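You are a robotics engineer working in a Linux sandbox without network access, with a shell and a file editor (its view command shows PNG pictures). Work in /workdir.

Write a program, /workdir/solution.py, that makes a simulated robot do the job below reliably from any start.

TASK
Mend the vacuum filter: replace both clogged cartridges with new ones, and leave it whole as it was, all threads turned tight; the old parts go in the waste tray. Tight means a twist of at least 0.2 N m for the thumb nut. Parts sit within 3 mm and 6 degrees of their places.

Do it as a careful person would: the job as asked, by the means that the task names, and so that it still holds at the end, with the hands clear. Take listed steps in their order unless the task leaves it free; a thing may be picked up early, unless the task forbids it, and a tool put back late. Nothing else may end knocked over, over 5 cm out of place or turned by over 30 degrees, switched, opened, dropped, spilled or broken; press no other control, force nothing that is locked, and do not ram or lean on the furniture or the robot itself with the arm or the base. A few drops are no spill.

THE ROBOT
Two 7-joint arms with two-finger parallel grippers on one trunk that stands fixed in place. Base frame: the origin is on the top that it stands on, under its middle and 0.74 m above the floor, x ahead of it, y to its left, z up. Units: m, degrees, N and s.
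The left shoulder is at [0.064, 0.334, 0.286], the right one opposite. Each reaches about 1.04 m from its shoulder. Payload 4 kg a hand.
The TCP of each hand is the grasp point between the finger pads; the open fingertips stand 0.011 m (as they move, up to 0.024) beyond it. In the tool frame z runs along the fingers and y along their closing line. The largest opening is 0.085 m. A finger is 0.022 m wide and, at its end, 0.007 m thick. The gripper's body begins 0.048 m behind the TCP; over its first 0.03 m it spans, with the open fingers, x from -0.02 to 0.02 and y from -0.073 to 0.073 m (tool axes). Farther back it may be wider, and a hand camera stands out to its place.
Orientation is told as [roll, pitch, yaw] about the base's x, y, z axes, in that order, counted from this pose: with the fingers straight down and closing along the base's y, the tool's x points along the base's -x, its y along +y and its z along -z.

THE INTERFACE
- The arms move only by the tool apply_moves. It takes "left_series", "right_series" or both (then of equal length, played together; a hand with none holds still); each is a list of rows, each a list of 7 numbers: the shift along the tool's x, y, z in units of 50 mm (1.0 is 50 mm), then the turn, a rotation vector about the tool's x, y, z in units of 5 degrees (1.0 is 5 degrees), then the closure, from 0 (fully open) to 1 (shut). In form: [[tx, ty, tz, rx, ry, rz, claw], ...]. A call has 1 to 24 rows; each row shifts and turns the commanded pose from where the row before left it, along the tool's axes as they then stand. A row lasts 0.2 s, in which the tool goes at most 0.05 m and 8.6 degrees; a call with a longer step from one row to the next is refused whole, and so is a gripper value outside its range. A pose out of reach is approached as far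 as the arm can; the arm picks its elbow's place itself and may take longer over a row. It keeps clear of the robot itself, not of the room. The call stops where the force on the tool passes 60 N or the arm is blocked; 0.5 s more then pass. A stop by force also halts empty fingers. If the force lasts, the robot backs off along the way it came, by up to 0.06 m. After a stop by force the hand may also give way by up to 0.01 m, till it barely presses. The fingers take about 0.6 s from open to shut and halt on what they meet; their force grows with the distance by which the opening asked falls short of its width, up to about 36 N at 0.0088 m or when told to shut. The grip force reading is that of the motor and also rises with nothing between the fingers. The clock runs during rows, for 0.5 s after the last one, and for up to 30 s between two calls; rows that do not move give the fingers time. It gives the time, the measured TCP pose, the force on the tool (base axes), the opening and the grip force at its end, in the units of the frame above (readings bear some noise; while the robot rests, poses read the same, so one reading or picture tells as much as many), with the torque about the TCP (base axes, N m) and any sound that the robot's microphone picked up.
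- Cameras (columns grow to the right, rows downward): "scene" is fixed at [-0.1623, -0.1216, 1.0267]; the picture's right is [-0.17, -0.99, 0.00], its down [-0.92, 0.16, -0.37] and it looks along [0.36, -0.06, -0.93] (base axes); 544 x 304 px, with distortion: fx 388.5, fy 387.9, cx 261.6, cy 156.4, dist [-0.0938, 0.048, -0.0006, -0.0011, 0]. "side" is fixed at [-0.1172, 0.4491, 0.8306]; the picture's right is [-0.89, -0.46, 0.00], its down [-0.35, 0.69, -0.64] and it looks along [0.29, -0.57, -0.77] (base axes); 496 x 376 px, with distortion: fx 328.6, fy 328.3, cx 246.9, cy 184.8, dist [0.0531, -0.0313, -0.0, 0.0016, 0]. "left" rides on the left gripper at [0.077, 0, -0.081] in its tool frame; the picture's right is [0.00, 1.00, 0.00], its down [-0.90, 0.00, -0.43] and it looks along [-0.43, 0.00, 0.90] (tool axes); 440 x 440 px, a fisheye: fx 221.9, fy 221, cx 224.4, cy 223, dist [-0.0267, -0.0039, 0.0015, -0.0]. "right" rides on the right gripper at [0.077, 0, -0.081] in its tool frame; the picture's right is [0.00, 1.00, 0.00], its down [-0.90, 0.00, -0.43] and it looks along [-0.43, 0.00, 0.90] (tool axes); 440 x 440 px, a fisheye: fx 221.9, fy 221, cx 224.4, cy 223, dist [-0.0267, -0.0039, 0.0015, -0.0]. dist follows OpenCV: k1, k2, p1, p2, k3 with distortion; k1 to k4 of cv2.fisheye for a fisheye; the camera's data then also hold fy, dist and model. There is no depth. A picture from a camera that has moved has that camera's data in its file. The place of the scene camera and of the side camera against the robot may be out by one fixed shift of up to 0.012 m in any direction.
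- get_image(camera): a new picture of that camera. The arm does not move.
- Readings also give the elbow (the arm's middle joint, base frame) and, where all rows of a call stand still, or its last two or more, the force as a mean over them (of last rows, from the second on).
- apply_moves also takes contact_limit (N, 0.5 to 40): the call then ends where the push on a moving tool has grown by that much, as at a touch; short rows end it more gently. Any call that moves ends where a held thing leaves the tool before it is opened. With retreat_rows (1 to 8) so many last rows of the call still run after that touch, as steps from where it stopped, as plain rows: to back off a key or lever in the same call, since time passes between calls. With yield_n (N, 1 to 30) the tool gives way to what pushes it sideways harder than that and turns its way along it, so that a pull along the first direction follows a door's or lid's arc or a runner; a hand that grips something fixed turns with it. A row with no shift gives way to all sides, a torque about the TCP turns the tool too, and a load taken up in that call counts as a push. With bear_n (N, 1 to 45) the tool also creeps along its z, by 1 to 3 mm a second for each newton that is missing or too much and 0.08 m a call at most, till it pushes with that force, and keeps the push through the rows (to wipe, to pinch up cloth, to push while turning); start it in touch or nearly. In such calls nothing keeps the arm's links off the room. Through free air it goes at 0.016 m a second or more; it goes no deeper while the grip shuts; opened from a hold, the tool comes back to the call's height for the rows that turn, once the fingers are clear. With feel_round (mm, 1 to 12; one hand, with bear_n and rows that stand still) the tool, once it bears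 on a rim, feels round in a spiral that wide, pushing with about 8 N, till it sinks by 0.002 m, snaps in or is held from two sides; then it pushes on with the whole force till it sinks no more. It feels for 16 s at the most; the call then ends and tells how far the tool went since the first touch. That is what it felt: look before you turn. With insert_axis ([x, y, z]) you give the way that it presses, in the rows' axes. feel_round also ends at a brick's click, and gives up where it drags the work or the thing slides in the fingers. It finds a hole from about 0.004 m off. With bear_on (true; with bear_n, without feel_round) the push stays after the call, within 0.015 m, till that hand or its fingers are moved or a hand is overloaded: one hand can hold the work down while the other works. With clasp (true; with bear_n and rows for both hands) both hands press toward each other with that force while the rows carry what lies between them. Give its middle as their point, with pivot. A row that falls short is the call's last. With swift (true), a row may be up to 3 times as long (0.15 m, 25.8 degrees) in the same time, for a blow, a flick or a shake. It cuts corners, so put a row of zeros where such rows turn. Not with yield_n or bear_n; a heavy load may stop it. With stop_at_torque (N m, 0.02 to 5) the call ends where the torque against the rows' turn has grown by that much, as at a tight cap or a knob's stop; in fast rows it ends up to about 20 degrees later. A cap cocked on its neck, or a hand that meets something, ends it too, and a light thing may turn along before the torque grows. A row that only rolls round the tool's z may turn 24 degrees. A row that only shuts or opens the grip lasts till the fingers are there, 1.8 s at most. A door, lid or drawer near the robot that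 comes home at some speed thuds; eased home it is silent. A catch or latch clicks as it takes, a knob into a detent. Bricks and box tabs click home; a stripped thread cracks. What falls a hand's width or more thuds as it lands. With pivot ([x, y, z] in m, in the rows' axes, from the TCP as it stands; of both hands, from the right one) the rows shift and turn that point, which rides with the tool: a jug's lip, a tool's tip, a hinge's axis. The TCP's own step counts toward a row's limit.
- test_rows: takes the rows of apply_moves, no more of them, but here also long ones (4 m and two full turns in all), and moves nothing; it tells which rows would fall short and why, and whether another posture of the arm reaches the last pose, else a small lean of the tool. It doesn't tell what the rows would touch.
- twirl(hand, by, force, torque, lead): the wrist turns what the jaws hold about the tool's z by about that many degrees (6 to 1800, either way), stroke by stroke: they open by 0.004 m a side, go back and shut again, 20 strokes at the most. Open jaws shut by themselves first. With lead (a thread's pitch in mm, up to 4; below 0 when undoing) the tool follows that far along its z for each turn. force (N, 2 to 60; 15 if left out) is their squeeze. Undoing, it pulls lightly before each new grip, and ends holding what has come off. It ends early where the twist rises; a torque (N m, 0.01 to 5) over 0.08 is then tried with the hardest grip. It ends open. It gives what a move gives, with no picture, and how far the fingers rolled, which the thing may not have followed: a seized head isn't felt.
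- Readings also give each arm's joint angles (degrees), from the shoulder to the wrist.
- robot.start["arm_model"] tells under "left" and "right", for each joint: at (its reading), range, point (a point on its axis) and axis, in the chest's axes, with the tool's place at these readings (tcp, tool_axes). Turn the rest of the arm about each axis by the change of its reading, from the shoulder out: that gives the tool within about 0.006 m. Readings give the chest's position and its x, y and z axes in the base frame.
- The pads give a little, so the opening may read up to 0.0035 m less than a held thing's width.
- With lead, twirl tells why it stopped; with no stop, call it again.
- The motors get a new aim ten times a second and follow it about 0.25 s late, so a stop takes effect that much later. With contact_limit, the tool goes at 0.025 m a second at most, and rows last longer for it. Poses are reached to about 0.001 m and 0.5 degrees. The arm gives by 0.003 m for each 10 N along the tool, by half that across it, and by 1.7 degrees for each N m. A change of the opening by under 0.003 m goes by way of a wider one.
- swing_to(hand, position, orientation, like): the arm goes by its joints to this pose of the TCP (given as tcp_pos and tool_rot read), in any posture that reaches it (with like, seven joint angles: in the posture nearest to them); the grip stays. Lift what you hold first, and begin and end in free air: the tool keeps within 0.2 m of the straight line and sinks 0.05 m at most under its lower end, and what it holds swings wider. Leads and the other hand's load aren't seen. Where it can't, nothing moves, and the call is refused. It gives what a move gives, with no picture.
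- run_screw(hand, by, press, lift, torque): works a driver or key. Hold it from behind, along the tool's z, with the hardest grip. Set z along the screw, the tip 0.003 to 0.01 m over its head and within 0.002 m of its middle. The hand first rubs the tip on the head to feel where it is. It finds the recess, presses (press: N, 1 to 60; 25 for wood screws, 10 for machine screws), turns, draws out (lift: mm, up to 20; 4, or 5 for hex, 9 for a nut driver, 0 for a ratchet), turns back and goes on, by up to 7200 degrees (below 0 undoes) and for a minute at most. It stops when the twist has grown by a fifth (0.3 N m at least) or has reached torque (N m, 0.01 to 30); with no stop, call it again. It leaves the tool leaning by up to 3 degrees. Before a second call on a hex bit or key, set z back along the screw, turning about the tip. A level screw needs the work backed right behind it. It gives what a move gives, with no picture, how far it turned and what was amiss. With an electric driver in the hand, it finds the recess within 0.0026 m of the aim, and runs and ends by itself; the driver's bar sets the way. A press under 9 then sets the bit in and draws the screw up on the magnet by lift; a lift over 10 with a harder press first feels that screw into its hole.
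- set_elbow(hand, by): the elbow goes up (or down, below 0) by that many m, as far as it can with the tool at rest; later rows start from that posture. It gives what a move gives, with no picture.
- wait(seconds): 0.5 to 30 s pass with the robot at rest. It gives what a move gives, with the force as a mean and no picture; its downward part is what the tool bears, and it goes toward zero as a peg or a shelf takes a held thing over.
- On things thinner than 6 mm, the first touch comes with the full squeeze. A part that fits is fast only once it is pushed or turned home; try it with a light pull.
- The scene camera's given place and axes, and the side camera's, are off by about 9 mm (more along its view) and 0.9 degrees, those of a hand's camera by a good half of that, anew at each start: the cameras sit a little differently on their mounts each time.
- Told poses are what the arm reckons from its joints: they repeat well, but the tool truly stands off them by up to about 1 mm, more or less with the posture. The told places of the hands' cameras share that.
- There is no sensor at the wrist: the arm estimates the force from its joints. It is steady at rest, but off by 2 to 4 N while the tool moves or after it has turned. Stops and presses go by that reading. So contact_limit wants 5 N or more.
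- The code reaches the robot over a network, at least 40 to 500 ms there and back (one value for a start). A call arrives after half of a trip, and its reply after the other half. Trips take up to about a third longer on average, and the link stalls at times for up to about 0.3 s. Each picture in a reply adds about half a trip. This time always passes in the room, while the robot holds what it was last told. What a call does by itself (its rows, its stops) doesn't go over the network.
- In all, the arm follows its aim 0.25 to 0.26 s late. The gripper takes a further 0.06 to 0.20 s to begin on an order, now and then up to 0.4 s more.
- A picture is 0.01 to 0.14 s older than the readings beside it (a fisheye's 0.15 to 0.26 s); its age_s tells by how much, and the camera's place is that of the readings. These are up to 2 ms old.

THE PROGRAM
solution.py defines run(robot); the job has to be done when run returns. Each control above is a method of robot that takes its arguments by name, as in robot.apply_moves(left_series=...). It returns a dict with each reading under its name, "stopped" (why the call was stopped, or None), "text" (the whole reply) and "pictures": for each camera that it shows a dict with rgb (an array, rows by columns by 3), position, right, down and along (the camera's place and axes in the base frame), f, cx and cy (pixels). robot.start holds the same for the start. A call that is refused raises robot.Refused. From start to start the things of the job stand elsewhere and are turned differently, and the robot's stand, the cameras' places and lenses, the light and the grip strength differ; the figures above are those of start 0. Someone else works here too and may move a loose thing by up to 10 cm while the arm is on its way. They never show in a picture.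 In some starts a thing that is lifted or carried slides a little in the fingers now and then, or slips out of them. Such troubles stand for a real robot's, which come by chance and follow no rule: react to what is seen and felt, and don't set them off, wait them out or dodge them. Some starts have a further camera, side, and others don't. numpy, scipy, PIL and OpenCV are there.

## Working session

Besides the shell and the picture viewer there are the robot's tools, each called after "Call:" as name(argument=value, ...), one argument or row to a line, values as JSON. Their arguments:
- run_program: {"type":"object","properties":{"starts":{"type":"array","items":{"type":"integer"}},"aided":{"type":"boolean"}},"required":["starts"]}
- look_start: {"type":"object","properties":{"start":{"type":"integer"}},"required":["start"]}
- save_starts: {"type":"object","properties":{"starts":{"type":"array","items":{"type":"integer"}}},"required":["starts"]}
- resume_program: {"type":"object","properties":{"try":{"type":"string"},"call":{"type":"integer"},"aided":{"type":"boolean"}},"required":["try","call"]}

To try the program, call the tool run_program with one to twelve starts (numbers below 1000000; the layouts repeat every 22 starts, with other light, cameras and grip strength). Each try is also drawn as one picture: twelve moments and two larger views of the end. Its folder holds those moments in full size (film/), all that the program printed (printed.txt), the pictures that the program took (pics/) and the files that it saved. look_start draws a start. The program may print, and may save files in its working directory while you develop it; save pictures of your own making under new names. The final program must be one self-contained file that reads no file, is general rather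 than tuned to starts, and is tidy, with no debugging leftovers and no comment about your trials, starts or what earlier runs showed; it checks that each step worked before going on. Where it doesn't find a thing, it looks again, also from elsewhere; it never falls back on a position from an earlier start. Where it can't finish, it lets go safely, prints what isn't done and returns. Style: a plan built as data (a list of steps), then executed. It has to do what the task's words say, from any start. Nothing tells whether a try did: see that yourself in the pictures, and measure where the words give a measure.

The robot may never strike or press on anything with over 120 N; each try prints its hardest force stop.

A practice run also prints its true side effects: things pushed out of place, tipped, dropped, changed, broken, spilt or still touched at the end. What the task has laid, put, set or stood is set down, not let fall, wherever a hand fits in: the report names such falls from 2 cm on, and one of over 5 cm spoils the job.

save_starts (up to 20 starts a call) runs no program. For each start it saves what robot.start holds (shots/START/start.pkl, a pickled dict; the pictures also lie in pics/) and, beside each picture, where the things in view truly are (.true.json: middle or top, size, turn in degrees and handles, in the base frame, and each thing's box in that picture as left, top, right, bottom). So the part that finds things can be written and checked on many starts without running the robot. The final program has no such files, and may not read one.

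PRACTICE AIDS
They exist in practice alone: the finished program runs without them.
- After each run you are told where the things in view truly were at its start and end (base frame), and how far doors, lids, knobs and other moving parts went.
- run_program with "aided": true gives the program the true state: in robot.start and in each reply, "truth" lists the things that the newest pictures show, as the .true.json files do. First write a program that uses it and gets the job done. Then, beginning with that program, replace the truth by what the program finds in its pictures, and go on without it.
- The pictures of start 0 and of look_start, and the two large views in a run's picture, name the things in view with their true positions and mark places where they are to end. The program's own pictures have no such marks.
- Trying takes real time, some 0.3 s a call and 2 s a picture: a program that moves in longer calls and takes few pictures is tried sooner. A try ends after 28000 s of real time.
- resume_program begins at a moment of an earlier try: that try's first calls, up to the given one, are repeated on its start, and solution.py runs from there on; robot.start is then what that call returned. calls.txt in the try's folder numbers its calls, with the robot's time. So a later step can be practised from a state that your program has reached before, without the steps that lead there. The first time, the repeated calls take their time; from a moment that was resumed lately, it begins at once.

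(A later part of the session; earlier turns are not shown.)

```bash
cd /workdir && cat src/p2* src/p3*
```

```text
# ---------------------------------------------------------------- vision

Fit = namedtuple("Fit", "pose match seen")

SLIDE_AND_TURN = np.array([[*X * 0.02, 0, 0, 0], [*Y * 0.02, 0, 0, 0], [0, 0, 0, *Z * 10]])
TILE = 0.1
MOUNT_DOUBT = np.array([0.005, 0.005, 0.005, 0.5, 0.5, 0.5])


def hull_from(eye, points):
    """The corner points on the outline of a convex piece as seen from eye, in their order."""
    rays = unit(points - eye)
    ahead = unit(rays.mean(0))
    right = unit(np.cross(ahead, X if abs(ahead[0]) < 0.7 else Y))
    plane = rays @ np.c_[right, np.cross(ahead, right)] / np.maximum(rays @ ahead, 0.05)[:, None]
    return points[cv2.convexHull(plane.astype(np.float32), returnPoints=False)[:, 0]]


def along(hull, spacing):
    """Evenly spaced points of a closed outline, and its direction at each."""
    sides = np.roll(hull, -1, 0) - hull
    ends = np.cumsum(length(sides))
    count = max(16, int(ends[-1] / spacing))
    at = (np.arange(count) + 0.5) * ends[-1] / count
    side = np.searchsorted(ends, at)
    direction = unit(sides[side])
    return hull[side] + sides[side] - direction * (ends[side] - at)[:, None], direction


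def behind(eye, hull, points, margin):
    """Which points are seen inside the outline, or within margin (radians) of it."""
    inward = unit(np.cross(hull - eye, np.roll(hull, -1, 0) - eye))
    return (unit(points - eye) @ inward.T).min(1) > -margin


def gripper_pieces(opening):
    """The gripper as its own camera sees it, in the tool frame."""
    half, tip = opening / 2, tip_reach(opening)
    finger = [np.vstack([corners((-0.011, 0.011), (half, half + 0.008), [tip]),
                         corners((-0.011, 0.011), (half, half + 0.018), [tip - 0.025, tip - 0.045])]),
              np.vstack([corners((-0.02, 0.02), (half + 0.002, half + 0.034), [tip - 0.04, tip - 0.055]),
                         corners((-0.02, 0.02), (0.006, 0.075), [-0.085])])]
    return finger + [points * [1, -1, 1] for points in finger] + [corners((-0.02, 0.03), (-0.04, 0.04), (-0.06, -0.11))]


class View:
    """One picture of a hand's camera. mount is how far that camera sits off its told place,
    or None while that isn't known."""

    def __init__(self, picture, tool, opening, mount):
        self.picture, self.tool, self.calibrated = picture, tool, mount is not None
        self.hidden = [tool(points) for points in gripper_pieces(opening)]
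        r, g, b = cv2.split(cv2.GaussianBlur(picture["rgb"].astype(np.float32), (0, 0), 0.7))
        self.light = 0.6 * r + 0.4 * g
        self.shades = {"light": 0.4 * r + 0.6 * g, "dark": -self.light, "line": -self.light,
                       "red": 0.5 * (r - 2.5 * g + 1.5 * b)}
        self.set_mount(mount if self.calibrated else np.zeros(6))

    def set_mount(self, mount):
        self.mount, self.camera = mount, self.camera_at(mount)
        self.eye = self.camera.p
        clear = np.zeros(self.light.shape, np.uint8)
        cv2.circle(clear, (round(self.picture["cx"]), round(self.picture["cy"])), round(1.03 * self.picture["f"]), 1, -1)
        for points in self.hidden:
            outline = [self.project(along(hull_from(self.eye, points), 0.003)[0]).round().astype(np.int32)]
            cv2.fillPoly(clear, outline, 0)
            cv2.polylines(clear, outline, True, 0, 7 if mount.any() else 24)
        self.clear = clear.astype(np.float32)

    def without(self, hidden):
        """The same view, blind where these convex sets of points show."""
        view = copy.copy(self)
        view.hidden = self.hidden + [np.minimum(points, [np.inf, np.inf, self.eye[2] - 0.005]) for points in hidden]
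        view.set_mount(self.mount)
        return view

    def camera_at(self, mount):
        told = Pose(self.picture["position"], np.c_[self.picture["right"], self.picture["down"], self.picture["along"]])
        return told * Pose().nudged(mount)

    def project(self, points, camera=None):
        camera = camera or self.camera
        q = (points - camera.p) @ camera.R
        off = np.hypot(q[..., 0], q[..., 1]) + 1e-12
        angle = np.arctan2(off, q[..., 2])
        scale = angle * np.polyval([*self.picture["dist"][3::-1], 1], np.minimum(angle, 1.6) ** 2) / off
        return q[..., :2] * scale[..., None] * [self.picture["f"], self.picture["fy"]] + [self.picture["cx"], self.picture["cy"]]

    @staticmethod
    def sample(image, pixels):
        grid = np.atleast_3d(pixels.T).T.astype(np.float32)
        return cv2.remap(image, grid[..., 0], grid[..., 1], cv2.INTER_LINEAR).reshape(pixels.shape[:-1])

    def shows(self, pixels):
        return self.sample(self.clear, pixels) > 0.99

    def outline(self, model, pose, spacing=0.014):
        """For each piece of a model: its shade, and those points of its outline that the other
        pieces leave free, with their pixels and outward normals."""
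        eye = pose.inverse()(self.eye)
        hulls = [hull_from(eye, piece.points) for piece in model]
        middles = pose([piece.points.mean(0) for piece in model])
        front = middles[:, 2] - 0.02 * length(middles - self.eye)
        for n, piece in enumerate(model):
            if not piece.shade:
                continue
            points, direction = along(hulls[n], spacing * (1 + (piece.shade == "line")) * length(middles[n] - self.eye))
            free = np.ones(len(points), bool)
            for k, other in enumerate(model):
                alike = other.shade == piece.shade
                if k != n and other.shade != "line" and (alike or front[k] > front[n]):
                    free &= ~behind(eye, hulls[k], points, 0.004 if alike else 0.015)
            if free.any():
                pixels = self.project(pose(points[free]))
                tangents = unit(self.project(pose(points[free] + 1e-4 * direction[free])) - pixels)
                yield piece.shade, points[free], pixels, tangents[:, ::-1] * [1, -1]

    def contrast(self, shade, pixels, normals, width=1.0):
        """How clearly an edge of this shade runs through each pixel; nan where that can't be seen."""
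        image = self.shades[shade]
        across = normals * (width + (shade == "line"))
        inner, outer = self.sample(image, pixels - across), self.sample(image, pixels + across)
        drop = 1.5 * (self.sample(image, pixels) - np.maximum(inner, outer)) if shade == "line" else inner - outer
        shown = self.shows(pixels - across) & self.shows(pixels + across)
        return np.where(shown, drop, np.nan), self.sample(self.light, pixels) + 25

    def edges(self, model, pose, reach):
        """For the visible outline of a model: its points, the nearest fitting edge within reach
        pixels of each, the outward normals and the contrasts; and the share that is in the picture."""
        steps = np.arange(-reach - 0.5, reach + 0.51, 0.5)
        found, expected = [], 0
        for shade, points, pixels, normals in self.outline(model, pose):
            expected += len(points)
            shown = self.shows(pixels + 2 * normals) & self.shows(pixels - 2 * normals)
            if not shown.any():
                continue
            points, pixels, normals = points[shown], pixels[shown], normals[shown]
            drop, light = self.contrast(shade, pixels[:, None] + steps[:, None] * normals[:, None], normals[:, None])
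            drop, each = np.nan_to_num(drop), np.arange(len(points))
            best = 1 + (drop * (1 - 0.4 * (steps / reach) ** 2))[:, 1:-1].argmax(1)
            before, peak, after = (drop[each, best + k] for k in (-1, 0, 1))
            shift = steps[best] + np.clip(0.25 * (after - before) / (2 * peak - before - after + 1e-6), -0.5, 0.5)
            found.append((points, pixels + shift[:, None] * normals, normals, peak / light[each, best]))
        if not found:
            return np.zeros((0, 3)), np.zeros((0, 2)), np.zeros((0, 2)), np.zeros(0), 0.0
        columns = [np.concatenate(column) for column in zip(*found)]
        return (*columns, len(columns[0]) / expected)


def fit(views, model, pose, freedom, reaches=(5, 3, 2), fit_mount=False):
    """Move a model, by the rows of freedom, till its outline lies on the edges in the views.
    With fit_mount the camera's seat is fitted too, and the views are left with it."""
    count, swell, match, seen = len(freedom), 0.0, 0.0, 0.0
    mount = views[0].mount.copy()
    total = np.r_[np.zeros(count + 1), mount / MOUNT_DOUBT if fit_mount else []]
    for reach in reaches:
        edges = [view.edges(model, pose, reach) for view in views]
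        contrast = np.concatenate([edge[3] for edge in edges])
        if len(contrast) < 8:
            return Fit(pose, 0.0, 0.0)

        def misses(step):
            moved = pose.nudged(step[:count] @ freedom)
            cameras = [view.camera_at(mount + step[-6:] * MOUNT_DOUBT) if fit_mount else None for view in views]
            return np.concatenate([((view.project(moved(points), camera) - pixels) * normals).sum(1)
                                   for view, camera, (points, pixels, normals, _, _) in zip(views, cameras, edges)]
                                  ) + swell + 0.05 * step[count]

        step = np.zeros(len(total))
        miss = misses(step)
        slopes = np.column_stack([(misses(probe * 1e-3) - miss) * 1e3 for probe in np.eye(len(total))])
        trust = np.clip((contrast - 0.04) / 0.12, 0, 1)
        for scale in np.linspace(0.7 * reach, 0.15 * reach + 0.2, 6):
            weighted = slopes.T * (4 * trust / (1 + ((miss + slopes @ step) / scale) ** 2) ** 2)
            step = -np.linalg.solve(weighted @ slopes + np.eye(len(total)), weighted @ miss + total)
        total += step
        pose, swell = pose.nudged(step[:count] @ freedom), swell + 0.05 * step[count]
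        if fit_mount:
            mount = mount + step[-6:] * MOUNT_DOUBT
            for view in views:
                view.set_mount(mount)
        match = np.mean(trust * np.clip(2 - abs(miss + slopes @ step) / 0.7, 0, 1))
        seen = np.mean([edge[4] for edge in edges])
    return Fit(pose, match, seen)


def scan(view, bare, model, attitudes, tiles, count=4):
    """The likeliest few poses of a model that rests in one of the attitudes on one of the tiles,
    at a place which the view bare shows."""
    guesses = []
    for tile in tiles:
        shifts = grid((-TILE / 2, TILE / 2), (-TILE / 2, TILE / 2), 0.011 * length(tile - view.eye))
        shifts = shifts[bare.shows(view.project(tile + shifts))]
        if not len(shifts):
            continue
        for attitude in attitudes:
            pose, votes = attitude.shifted(tile), []
            for shade, points, pixels, normals in view.outline(model, pose, 0.05):
                slopes = np.array([view.project(pose(points) + 1e-3 * axis) - pixels for axis in (X, Y)]) * 1e3
                moved = (pixels + np.tensordot(shifts[:, :2], slopes, 1)).astype(np.float32)
                drop, light = view.contrast(shade, moved, normals.astype(np.float32), 2.0)
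                votes.append(np.nan_to_num(np.clip(drop / light / 0.3, -0.3, 1)))
            if votes:
                score = np.hstack(votes).mean(1)
                guesses.append((score.max(), pose.shifted(shifts[score.argmax()])))
    return [pose for _, pose in sorted(guesses, key=lambda guess: -guess[0])[:count]]


# ---------------------------------------------------------------- reach and clearance

POST = [rod((0, 0, 0), (0, 0, 0.09), 0.052),
        Solid(Pose((-0.015, 0, 0.095)), (0.172, 0.058, 0.04), 0.01),
        rod((-0.008, 0, 0.1), (-0.17, 0, 0.76), 0.022),
        Solid(Pose((-0.12, 0, 0.82)), (0.14, 0.16, 0.14))]
SELF_GAP = 0.008
BLOCKED = 100.0
WAITING_BEARING = 100
SIGHT = 0.56


def tool_axes(heading, lean=0.0):
    """Fingers down, with the camera toward heading; a lean above 0 tips the fingers toward it."""
    heading, lean = np.broadcast_arrays(np.radians(heading), np.radians(lean))
    out = np.stack([np.cos(heading), np.sin(heading), 0 * heading], -1)
    c, s = np.cos(lean)[..., None], np.sin(lean)[..., None]
    return np.stack([c * out + s * Z, np.cross(out, Z), s * out - c * Z], -1)


def heading_and_lean(R):
    out = unit(np.cross(Z, R[..., 1]))
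    return bearing(out), np.degrees(np.arctan2((R[..., 2] * out).sum(-1), -R[..., 2, 2]))


def hand_balls(opening):
    """Balls (x, y, z, radius) that fill the fingers, gripper, cameras and wrist, in the tool frame."""
    half, tip = opening / 2, tip_reach(opening)
    side = np.array([[-0.006, half + 0.004, tip - 0.005, 0.005], [0.006, half + 0.004, tip - 0.005, 0.005],
                     [0, half + 0.008, tip - 0.02, 0.012], [0, half + 0.012, tip - 0.036, 0.015],
                     [0, half + 0.018, tip - 0.054, 0.02], [0, 0.034 + 0.45 * half, -0.063, 0.024],
                     [0.052, 0.024, -0.155, 0.026]])
    middle = [[0, 0, -0.085, 0.038], [0, 0, -0.125, 0.042], [0, 0, -0.165, 0.044], [0, 0, -0.205, 0.042],
              [0, 0, -0.245, 0.042], [0, 0, -0.3, 0.058], [0.08, 0, -0.088, 0.024]]
    return np.vstack([side, side * [1, -1, 1, 1], middle])


def carried(p, R, balls):
    """The middles of the balls at each of many tool poses."""
    return p[..., None, :] + np.einsum("...ij,kj->...ki", R, balls[:, :3])


def gap(solids, centres, radii):
    """The least room between the solids and each set of balls."""
    return np.min([(solid.distance(centres) - radii).min(-1) for solid in solids], 0)


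def in_sight(p, R, cells, feet):
    """For many tool poses: which cells the hand's camera sees past its fingers and the arms' columns."""
    eyes = p + R @ [0.077, 0, -0.081]
    rays = cells - eyes[:, None]
    ways = unit(rays) @ R
    seen = (ways @ [-0.43, 0, 0.9] > 0.64) & (ways[..., 0] > -0.5 * ways[..., 2]) & (length(rays) < SIGHT)
    for foot in feet:
        to_foot = (foot - eyes)[:, None, :2]
        share = np.clip((to_foot * rays[..., :2]).sum(-1) / length(rays[..., :2]) ** 2, 0, 1)
        seen &= length(share[..., None] * rays[..., :2] - to_foot) > 0.07
    return seen


class Linkage:
    """The geometry of one arm, from the model that the robot gives."""

    def __init__(self, model, chest):
        self.at, self.axes = np.array(model["at"]), unit(np.array(model["axis"]))
        self.points = np.array(model["point"]) + chest
        self.limits = np.array(model["range"])[:, 1]
        self.foot = self.points[0] * [1, 1, 0]
        self.shoulder = self.foot + Z * self.points[1, 2]
        self.upper, self.fore, self.hand = length(np.diff([*self.points[1::2], model["tcp"] + chest], axis=0))
        self.roll_sign = -np.sign(self.axes[6] @ np.array(model["tool_axes"])[:, 2])
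        aside = np.sign(self.foot[1]) * WAITING_BEARING
        self.waiting_pose = Pose(self.foot + 0.36 * tool_axes(aside)[:, 0] + 0.37 * Z, tool_axes(aside))
        self.waiting_angles = [aside * np.sign(self.axes[0, 2]), 7, 0, 89, 0, 84, 0]

    def solids(self, angles):
        """The arm as the other one has to keep clear of it."""
        moved, points, axes = Pose(), [], []
        for point, axis, change in zip(self.points, self.axes, np.array(angles) - self.at):
            points.append(moved(point))
            axes.append(moved.R @ axis)
            moved = moved * Pose(point, turn(axis, change)) * Pose(-point)
        shoulder, elbow, wrist = points[1::2]
        return [self.column(), rod(shoulder - 0.068 * axes[1], shoulder + 0.068 * axes[1], 0.05),
                rod(shoulder, elbow, 0.058), rod(elbow - 0.068 * axes[3], elbow + 0.068 * axes[3], 0.05),
                rod(elbow, wrist, 0.055), rod(wrist, wrist + (self.hand + 0.03) * unit(points[6] - wrist), 0.1)]

    def column(self):
        return rod(self.foot, self.shoulder + 0.046 * Z, 0.048)

    def posture(self, p, R):
        """For many tool poses, with the elbow up: the elbows, the wrists and the degrees to spare
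        at the tightest joint."""
        wrist = p - self.hand * R[..., 2]
        span, toward = length(wrist - self.shoulder), unit(wrist - self.shoulder)
        bend = (span ** 2 - self.upper ** 2 - self.fore ** 2) / (2 * self.upper * self.fore)
        bend = np.degrees(np.arccos(np.clip(bend, -1, 1)))
        forward = np.clip((self.upper ** 2 - self.fore ** 2 + span ** 2) / (2 * span), 0, self.upper)[..., None]
        elbow = self.shoulder + forward * toward + np.sqrt(self.upper ** 2 - forward ** 2) * unit(Z - toward * toward[..., 2:])
        nod = angle_between(wrist - elbow, R[..., 2])
        roll = bearing(np.einsum("...i,...ij->...j", wrist - elbow, R))
        aside = length((wrist - self.shoulder)[..., :2])
        spare = [self.limits[0] - 30 - abs(bearing(toward)), self.limits[3] - bend, bend - 18, (aside - 0.15) * 200,
                 self.limits[5] - nod, nod - 15, self.limits[6] - 15 - abs(roll)]
        return elbow, wrist, np.min(spare, 0)

    def strain(self, p, R, balls, things, robot, margin):
        """How cramped many tool poses are: 0 with room to spare, BLOCKED or more out of reach or touching."""
        elbow, wrist, spare = self.posture(p, R)
        share = np.linspace(0, 1, 6)[:, None]
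        links = np.concatenate([elbow[..., None, :] + share * (end - elbow)[..., None, :]
                                for end in (wrist, self.shoulder)], -2)
        hand = carried(p, R, balls)
        gaps = ([gap([solid], hand, balls[:, 3] + 0.003) for solid in things]
                + [gap([solid], hand, balls[:, 3] + margin) for solid in robot + [self.column()]]
                + [gap(things + robot, links, 0.06 + margin)])
        want = np.maximum(1 - np.array([*np.array(gaps) / 0.025, (spare - 2) / 15]), 0)
        return (want ** 2).sum(0) + np.where(want.max(0) > 1, BLOCKED * want.max(0), 0)

    def way(self, start, goal, roll, inner, rise, haste):
        """Tool poses from start to goal. The wrist goes straight, but no nearer than inner to the arm's
        foot, and higher by rise. The hand turns early or late, by haste, and so that the last joint,
        which reads roll, does not pass its stop."""
        ends, rests = [], []
        for pose in (start, goal):
            heading, lean = heading_and_lean(pose.R)
            wrist = pose.p - self.hand * pose.R[:, 2] - self.foot
            ends.append([length(wrist[:2]), bearing(wrist), pose.p[2], wrap(heading - bearing(wrist)), lean])
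            rests.append(Rotation.from_matrix(tool_axes(heading, lean).T @ pose.R).as_rotvec())
        radius, around, height, twist, lean = np.array(ends).T
        twist[0] = roll * self.roll_sign + wrap(twist[0] - roll * self.roll_sign)

        def between(pair, share):
            return pair[0] + np.multiply.outer(share, pair[1] - pair[0])

        def arch(share):
            return np.minimum(2.5 * np.sin(np.pi * share), 1)

        fine, swing = np.linspace(0, 1, 200), np.radians(np.clip(abs(around[1] - around[0]), 1, 150))
        straight = radius.prod() * np.sin(swing) / (radius[0] * np.sin(fine * swing) + radius[1] * np.sin((1 - fine) * swing))
        least = np.minimum(straight, inner)
        track = np.maximum(straight, least + arch(fine) * (inner - least))[:, None] * tool_axes(between(around, fine))[..., 0]
        gone = np.r_[0, np.cumsum(length(np.diff(track, axis=0)) + 1e-5)]
        share = np.linspace(0, 1, 33)
        track = np.column_stack([np.interp(share * gone[-1], gone, column) for column in track.T])
        R = tool_axes(bearing(track) + between(twist, share ** haste), between(lean, share ** haste))
        R = R @ Rotation.from_rotvec(between(rests, share)).as_matrix()
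        p = self.foot + track + self.hand * R[..., 2]
        p[:, 2] = between(height, share) + rise * arch(share)
        return p, R


def rows_along(p, R, claw, stride=0.048, swing=8.4):
    """Rows for apply_moves that follow the poses, each at most stride long and swing wide."""
    turns = Rotation.from_matrix(R)
    steps = (turns[:-1].inv() * turns[1:]).as_rotvec(degrees=True)
    effort = np.r_[0, np.cumsum(np.maximum(length(np.diff(p, axis=0)) / stride, length(steps) / swing) + 1e-6)]
    at = np.interp(np.linspace(0, effort[-1], int(np.ceil(effort[-1])) + 1), effort, np.arange(len(p)))
    index = np.minimum(at.astype(int), len(p) - 2)
    poses = [Pose(p[i] + share * (p[i + 1] - p[i]), R[i] @ turn(steps[i], share)) for i, share in zip(index, at - index)]
    moves = [a.inverse() * b for a, b in zip(poses, poses[1:])]
    return [np.r_[move.p / 0.05, Rotation.from_matrix(move.R).as_rotvec(degrees=True) / 5, claw].tolist() for move in moves]
```

```bash
cd /workdir && cat src/p4* src/p5*
```

```text
# ---------------------------------------------------------------- the arms

WIDE_OPEN = 0.085
GRIP_SLACK = 0.006
TOUCH = 6.0


class Mishap(Exception):
    """Something went otherwise than meant; the step may be tried again from where things stand."""


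class Arm:
    """One arm's controls. load is the thing in its fingers."""

    def __init__(self, robot, side, readings):
        self.robot, self.side, self.readings = robot, side, readings
        self.linkage = Linkage(robot.start["arm_model"][side], np.array(robot.start["chest position"]))
        self.claw, self.mount, self.load = 0.0, None, None

    def read(self, name):
        return np.array(self.readings[f"{self.side}_{name}"])

    @property
    def pose(self):
        return Pose(self.read("tcp_pos"), Rotation.from_euler("xyz", self.read("tool_rot"), degrees=True).as_matrix() @ FINGERS_DOWN)

    def call(self, control, **arguments):
        try:
            reply = getattr(self.robot, control)(**arguments)
        except self.robot.Refused as refusal:
            raise Mishap(f"{control} was refused: {refusal}") from refusal
        self.readings.update(reply)
        if self.load and self.read("opening") < self.load.width - GRIP_SLACK:
            thing = self.let_go()
            thing.lost = thing.fallen = True
            raise Mishap(f"{thing.name} slipped out of the fingers")
        return reply

    def play(self, rows, **limits):
        """Run the rows; tell whether one of the limits ended them."""
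        for first in range(0, len(rows), 24):
            stopped = self.call("apply_moves", **{f"{self.side}_series": rows[first:first + 24]}, **limits)["stopped"]
            if stopped and not limits:
                raise Mishap(f"the {self.side} arm was stopped: {stopped}")
            if stopped:
                return True
        return False

    def still(self, count=1):
        return [[0.0] * 6 + [self.claw]] * count

    def line(self, goal, stride=0.03, **limits):
        here = self.pose
        return self.play(rows_along(np.array([here.p, goal.p]), np.array([here.R, goal.R]), self.claw, stride), **limits)

    def settle(self, goal):
        """Go straight to goal, then halve what error is left: the joints overshoot in tiny steps."""
        self.line(goal)
        for _ in range(3):
            here = self.pose
            error = np.r_[goal.p - here.p, Rotation.from_matrix(goal.R @ here.R.T).as_rotvec(degrees=True)]
            if length(error[:3]) > 0.0005 or length(error[3:]) > 0.4:
                self.line(here.nudged(error / 2))

    def feel_down(self, height, stride):
        """Go straight down to a height; tell whether something is in the way. The force reading is
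        rough, so a touch counts only when it is felt twice at one place."""
        touch = None
        for _ in range(8):
            if not self.line(self.pose.at_height(height), stride, contact_limit=TOUCH):
                return False
            if touch is not None and abs(self.pose.p[2] - touch) < 0.0006:
                break
            touch = self.pose.p[2]
        return True

    def raise_elbow(self):
        sag = self.linkage.posture(self.pose.p, self.pose.R)[0][2] - self.read("elbow")[2]
        if sag > 0.015:
            self.call("set_elbow", hand=self.side, by=float(sag))

    def open_to(self, opening):
        self.claw = float(np.clip(1 - opening / WIDE_OPEN, 0, 1))
        self.play(self.still(2))

    def take_up(self, thing):
        """Shut the fingers on a thing, which they centre between them."""
        self.open_to(0.0)
        if abs(self.read("opening") - thing.width) > GRIP_SLACK:
            self.open_to(thing.width + 0.024)
            thing.lost = thing.fallen = thing.on is None
            raise Mishap(f"the fingers did not find {thing.name}")
        thing.put(thing.pose, self)
        thing.local.p[1] = 0.0
        self.load, thing.fallen = thing, False

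    def let_go(self, bearer=None):
        thing, self.load = self.load, None
        thing.put(thing.pose, bearer)
        return thing

    def twirl(self, by, **settings):
        """Turn a nut; tell how far the fingers rolled, and why they stopped if they did."""
        reply = self.call("twirl", hand=self.side, by=by, lead=float(np.sign(by)) * PITCH_MM, **settings)
        self.claw = float(1 - self.read("opening") / WIDE_OPEN)
        return abs(reply["fingers rolled"]), reply["stopped"] or ""

    def twist(self):
        """The torque against a clockwise turn, as a mean of several readings."""
        return np.mean([self.call("wait", seconds=0.5)[f"{self.side}_ft_torque"][2] for _ in range(4)])

    def snap(self):
        self.call("wait", seconds=0.5)
        picture = self.call("get_image", camera=self.side)["pictures"][self.side]
        return View(dict(picture, side=self.side), self.pose, self.read("opening"), self.mount)


# ---------------------------------------------------------------- what is known of the bench

AREA = ((-0.1, 0.5), (-0.5, 0.5))
GOOD_MATCH, FAIR_MATCH = 0.55, 0.35
MOVED = 0.008

# Spots on a bearer (None for the bench), and what speaks against each.
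Places = namedtuple("Places", "bearer spots cost")


class Thing:
    """A thing and where it is. local is its pose on what bears it: a thing, an arm or the bench (None).
    It is lost while its place isn't known, fallen while it may lie any way up, slid while it sits
    askew in the fingers, and settled once it has been put down and checked."""

    def __init__(self, name, kind, slot):
        self.name, self.kind, self.slot = name, kind, slot
        self.round, self.width, self.height = len(kind.yaws) == 1, kind.size[1], kind.size[2]
        self.on, self.local = None, None
        self.lost, self.fallen, self.slid, self.settled = True, False, False, False

    def put(self, pose, on=None):
        self.on, self.local = on, on.pose.inverse() * pose if on else pose
        self.lost = self.slid = False

    @property
    def pose(self):
        return self.on.pose * self.local if self.on else self.local

    @property
    def middle(self):
        return self.pose(self.height / 2 * Z)

    def solids(self):
        return [solid.moved(self.pose) for solid in self.kind.body]

    def levels(self):
        """The heights of its lowest and highest points."""
        heights = np.vstack([solid.points() for solid in self.solids()])[:, 2]
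        return heights.min(), heights.max()

    def balls(self, grip):
        """Balls that fill it, in the frame of a tool that holds it at the pose grip."""
        if self.round:
            middles, radius = corners([0], [0], (self.height / 4, self.height * 3 / 4)), np.hypot(self.width / 2, self.height / 4)
        else:
            middles, radius = corners(np.linspace(-0.46, 0.46, 12) * self.kind.size[0], [0], [self.height / 2]), 0.64 * self.width
        return np.c_[grip(middles), np.full(len(middles), radius)]

    def attitudes(self):
        """The ways in which it may rest on the bench."""
        return [flat(0, 0, yaw) for yaw in self.kind.yaws]


class Bench:
    def __init__(self, stand):
        self.things = {name: Thing(name, *entry) for name, entry in INVENTORY.items()}
        self.manifold, self.leaflet, self.tray = (self.things[name] for name in ("manifold", "leaflet", "tray"))
        self.stand, self.wall = stand, 0.42
        for thing in self.things.values():
            if thing.slot and thing.kind is not FRESH:
                self.seat(thing)

    def seat(self, thing):
        thing.on, thing.local, thing.lost = self.manifold, Pose([thing.slot.x, 0, thing.slot.home]), False

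    def others(self, but=None):
        """The things that stand at known places."""
        return [thing for thing in self.things.values() if thing is not but and not thing.lost
                and not isinstance(thing.on, Arm) and not (thing.on and thing.on.lost)]

    def solids(self, but=None):
        return [solid for thing in self.others(but) for solid in thing.solids()]

    def room(self):
        """The bench top, and the bounds to keep within: the wall behind the leaflet, and more
        distance from it beside the bench, where no camera has checked."""
        return [Solid(Pose(-Z), (4, 4, 2)), Solid(Pose((self.wall + 1) * X), (2, 4, 4)), Solid(Pose(-1.3 * X), (2, 4, 4)),
                *(Solid(Pose([max(self.wall - 0.065, 0.385) + 1, side * 1.4, 0]), (2, 2, 4)) for side in ENDS)]

    def top(self):
        """The space over the part of the bench that lies between the arms' feet and the wall."""
        return standing((self.wall - 0.04, 0.68, 0.2), x=self.wall / 2 - 0.02)

    def model(self, thing):
        """A thing's outline; the manifold's includes its nuts and yoke, and is hidden by its cartridges."""
        riders = [part for part in self.things.values() if part.on is thing is self.manifold and part.kind is not BOWL]
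        return thing.kind.outline + [
            Piece(part.local(piece.points), piece.shade if part.kind in (NUT, YOKE) else None) for part in riders
            for piece in (part.kind.outline if part.kind is not FRESH else CLOGGED.outline)]

    def blockers(self, thing):
        """The solids that may hide a thing."""
        return self.stand + [solid for other in self.others(thing) if not other.on is thing is self.manifold for solid in other.solids()]

    def bare(self, view, thing):
        """The view, where it shows the bare bench or the thing."""
        return view.without([solid.points() for solid in self.blockers(thing)])

    def single_out(self, view, thing, pose=None):
        """The view without what could hide a thing, were it at pose, or be taken for it."""
        others = [other for other in self.others(thing) if not other.on is thing is self.manifold]
        hidden = [other.pose(piece.points) for other in others for piece in other.kind.outline
                  if piece.shade == thing.kind.outline[-1].shade]
        if isinstance(thing.on, Arm):
            hidden += [solid.points() for solid in POST[:3]]
        elif pose or not thing.on:
            sight_line = np.linspace(view.eye, (pose or thing.pose)(thing.height / 2 * Z), 30)
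            hidden += [solid.points() for solid in self.blockers(thing) if solid.distance(sight_line).min() < length(thing.kind.size) / 2]
        return view.without(hidden)

    def measure(self, view, thing):
        return fit([self.single_out(view, thing)], self.model(thing), thing.pose, SLIDE_AND_TURN)

    def detect(self, view, thing, within=np.inf, least=GOOD_MATCH):
        """Search a view for a thing, within some distance of where it was; note its place if it shows."""
        tiles = grid(*AREA, TILE)
        tiles = tiles[length(tiles - view.eye) < 0.68]
        if thing.local:
            tiles = tiles[length((tiles - thing.pose.p)[:, :2]) < within + TILE / 2]
        model = self.model(thing)
        guesses = scan(view, self.bare(view, thing), [piece for piece in model if piece.shade], thing.attitudes(), tiles)
        fits = [fit([self.single_out(view, thing, guess)], model, guess, SLIDE_AND_TURN, (6, 4, 3, 2), not view.calibrated)
                for guess in guesses]
        fits = [found for found in fits if found.match > least and found.seen > 0.7
                and (not thing.local or length((found.pose.p - thing.pose.p)[:2]) < within)]
        if not fits:
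            return False
        pose = max(fits, key=lambda found: found.match * found.seen).pose
        if thing.local and not thing.round and abs(wrap(pose.yaw - thing.pose.yaw)) > 90:
            pose = pose * flat(0, 0, 180)
        thing.put(pose)
        return True

    def notice(self, view):
        """Follow any thing that the view shows to have been moved; tell which."""
        moved = []
        for thing in self.others():
            if thing.on or length(thing.middle - view.eye) > 0.5:
                continue
            before, found = thing.pose, self.measure(view, thing)
            gone = found.seen > 0.6 and (found.match < FAIR_MATCH or length(found.pose.p - before.p) > MOVED)
            if gone and self.detect(view, thing, 0.12, max(GOOD_MATCH, found.match - 0.02)) and length(thing.pose.p - before.p) > MOVED:
                moved.append(thing.name)
        return moved

    def sight(self, view, thing):
        """Take a thing's exact place from a close view of it."""
        before, found = thing.pose, self.measure(view, thing)
        if found.match > GOOD_MATCH or (found.match > FAIR_MATCH and not self.detect(view, thing, 0.12)):
            thing.put(found.pose, thing.on)
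        elif not self.detect(view, thing, 0.12):
            thing.lost = True
            raise Mishap(f"{thing.name} is not where it was")
        if length(thing.pose.p - before.p) > MOVED:
            raise Mishap(f"{thing.name} has been moved")

    def check_grip(self, view, thing):
        """See how a thing sits in the fingers, and whether it has slid there."""
        ahead = np.cross(Z, view.tool.R[:, 1])
        freedom = np.array([[*ahead * 0.02, 0, 0, 0]]) if thing.round else SLIDE_AND_TURN
        found = fit([self.single_out(view, thing)], thing.kind.outline, thing.pose, freedom, (8, 5, 3, 2))
        if found.seen < 0.15:
            return
        if found.match < FAIR_MATCH or length(found.pose.p - thing.pose.p) > 0.002:
            thing.slid = True
        else:
            thing.put(found.pose, thing.on)

    def places(self, thing, bearer):
        """Where the foot of a thing could go on a bearer."""
        if bearer is self.manifold:
            return Places(bearer, bearer.pose([[thing.slot.x, 0, thing.slot.home]]), np.zeros(1))
        if bearer is self.tray:
            return Places(bearer, bearer.pose(corners((-0.04, 0.04), (-0.018, 0, 0.018), [TRAY_FLOOR])), np.zeros(6))
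        spots = grid((0.02, self.wall - 0.06), (-0.32, 0.32), 0.016)
        taken = self.stand + self.solids(thing) + [standing(TRAY.size).moved(self.tray.pose)]
        spots = spots[gap(taken, spots[:, None] + 0.01 * Z, 0) > thing.width / 2 + 0.008]
        return Places(None, spots, 3 * length(spots - thing.middle * [1, 1, 0]))
```

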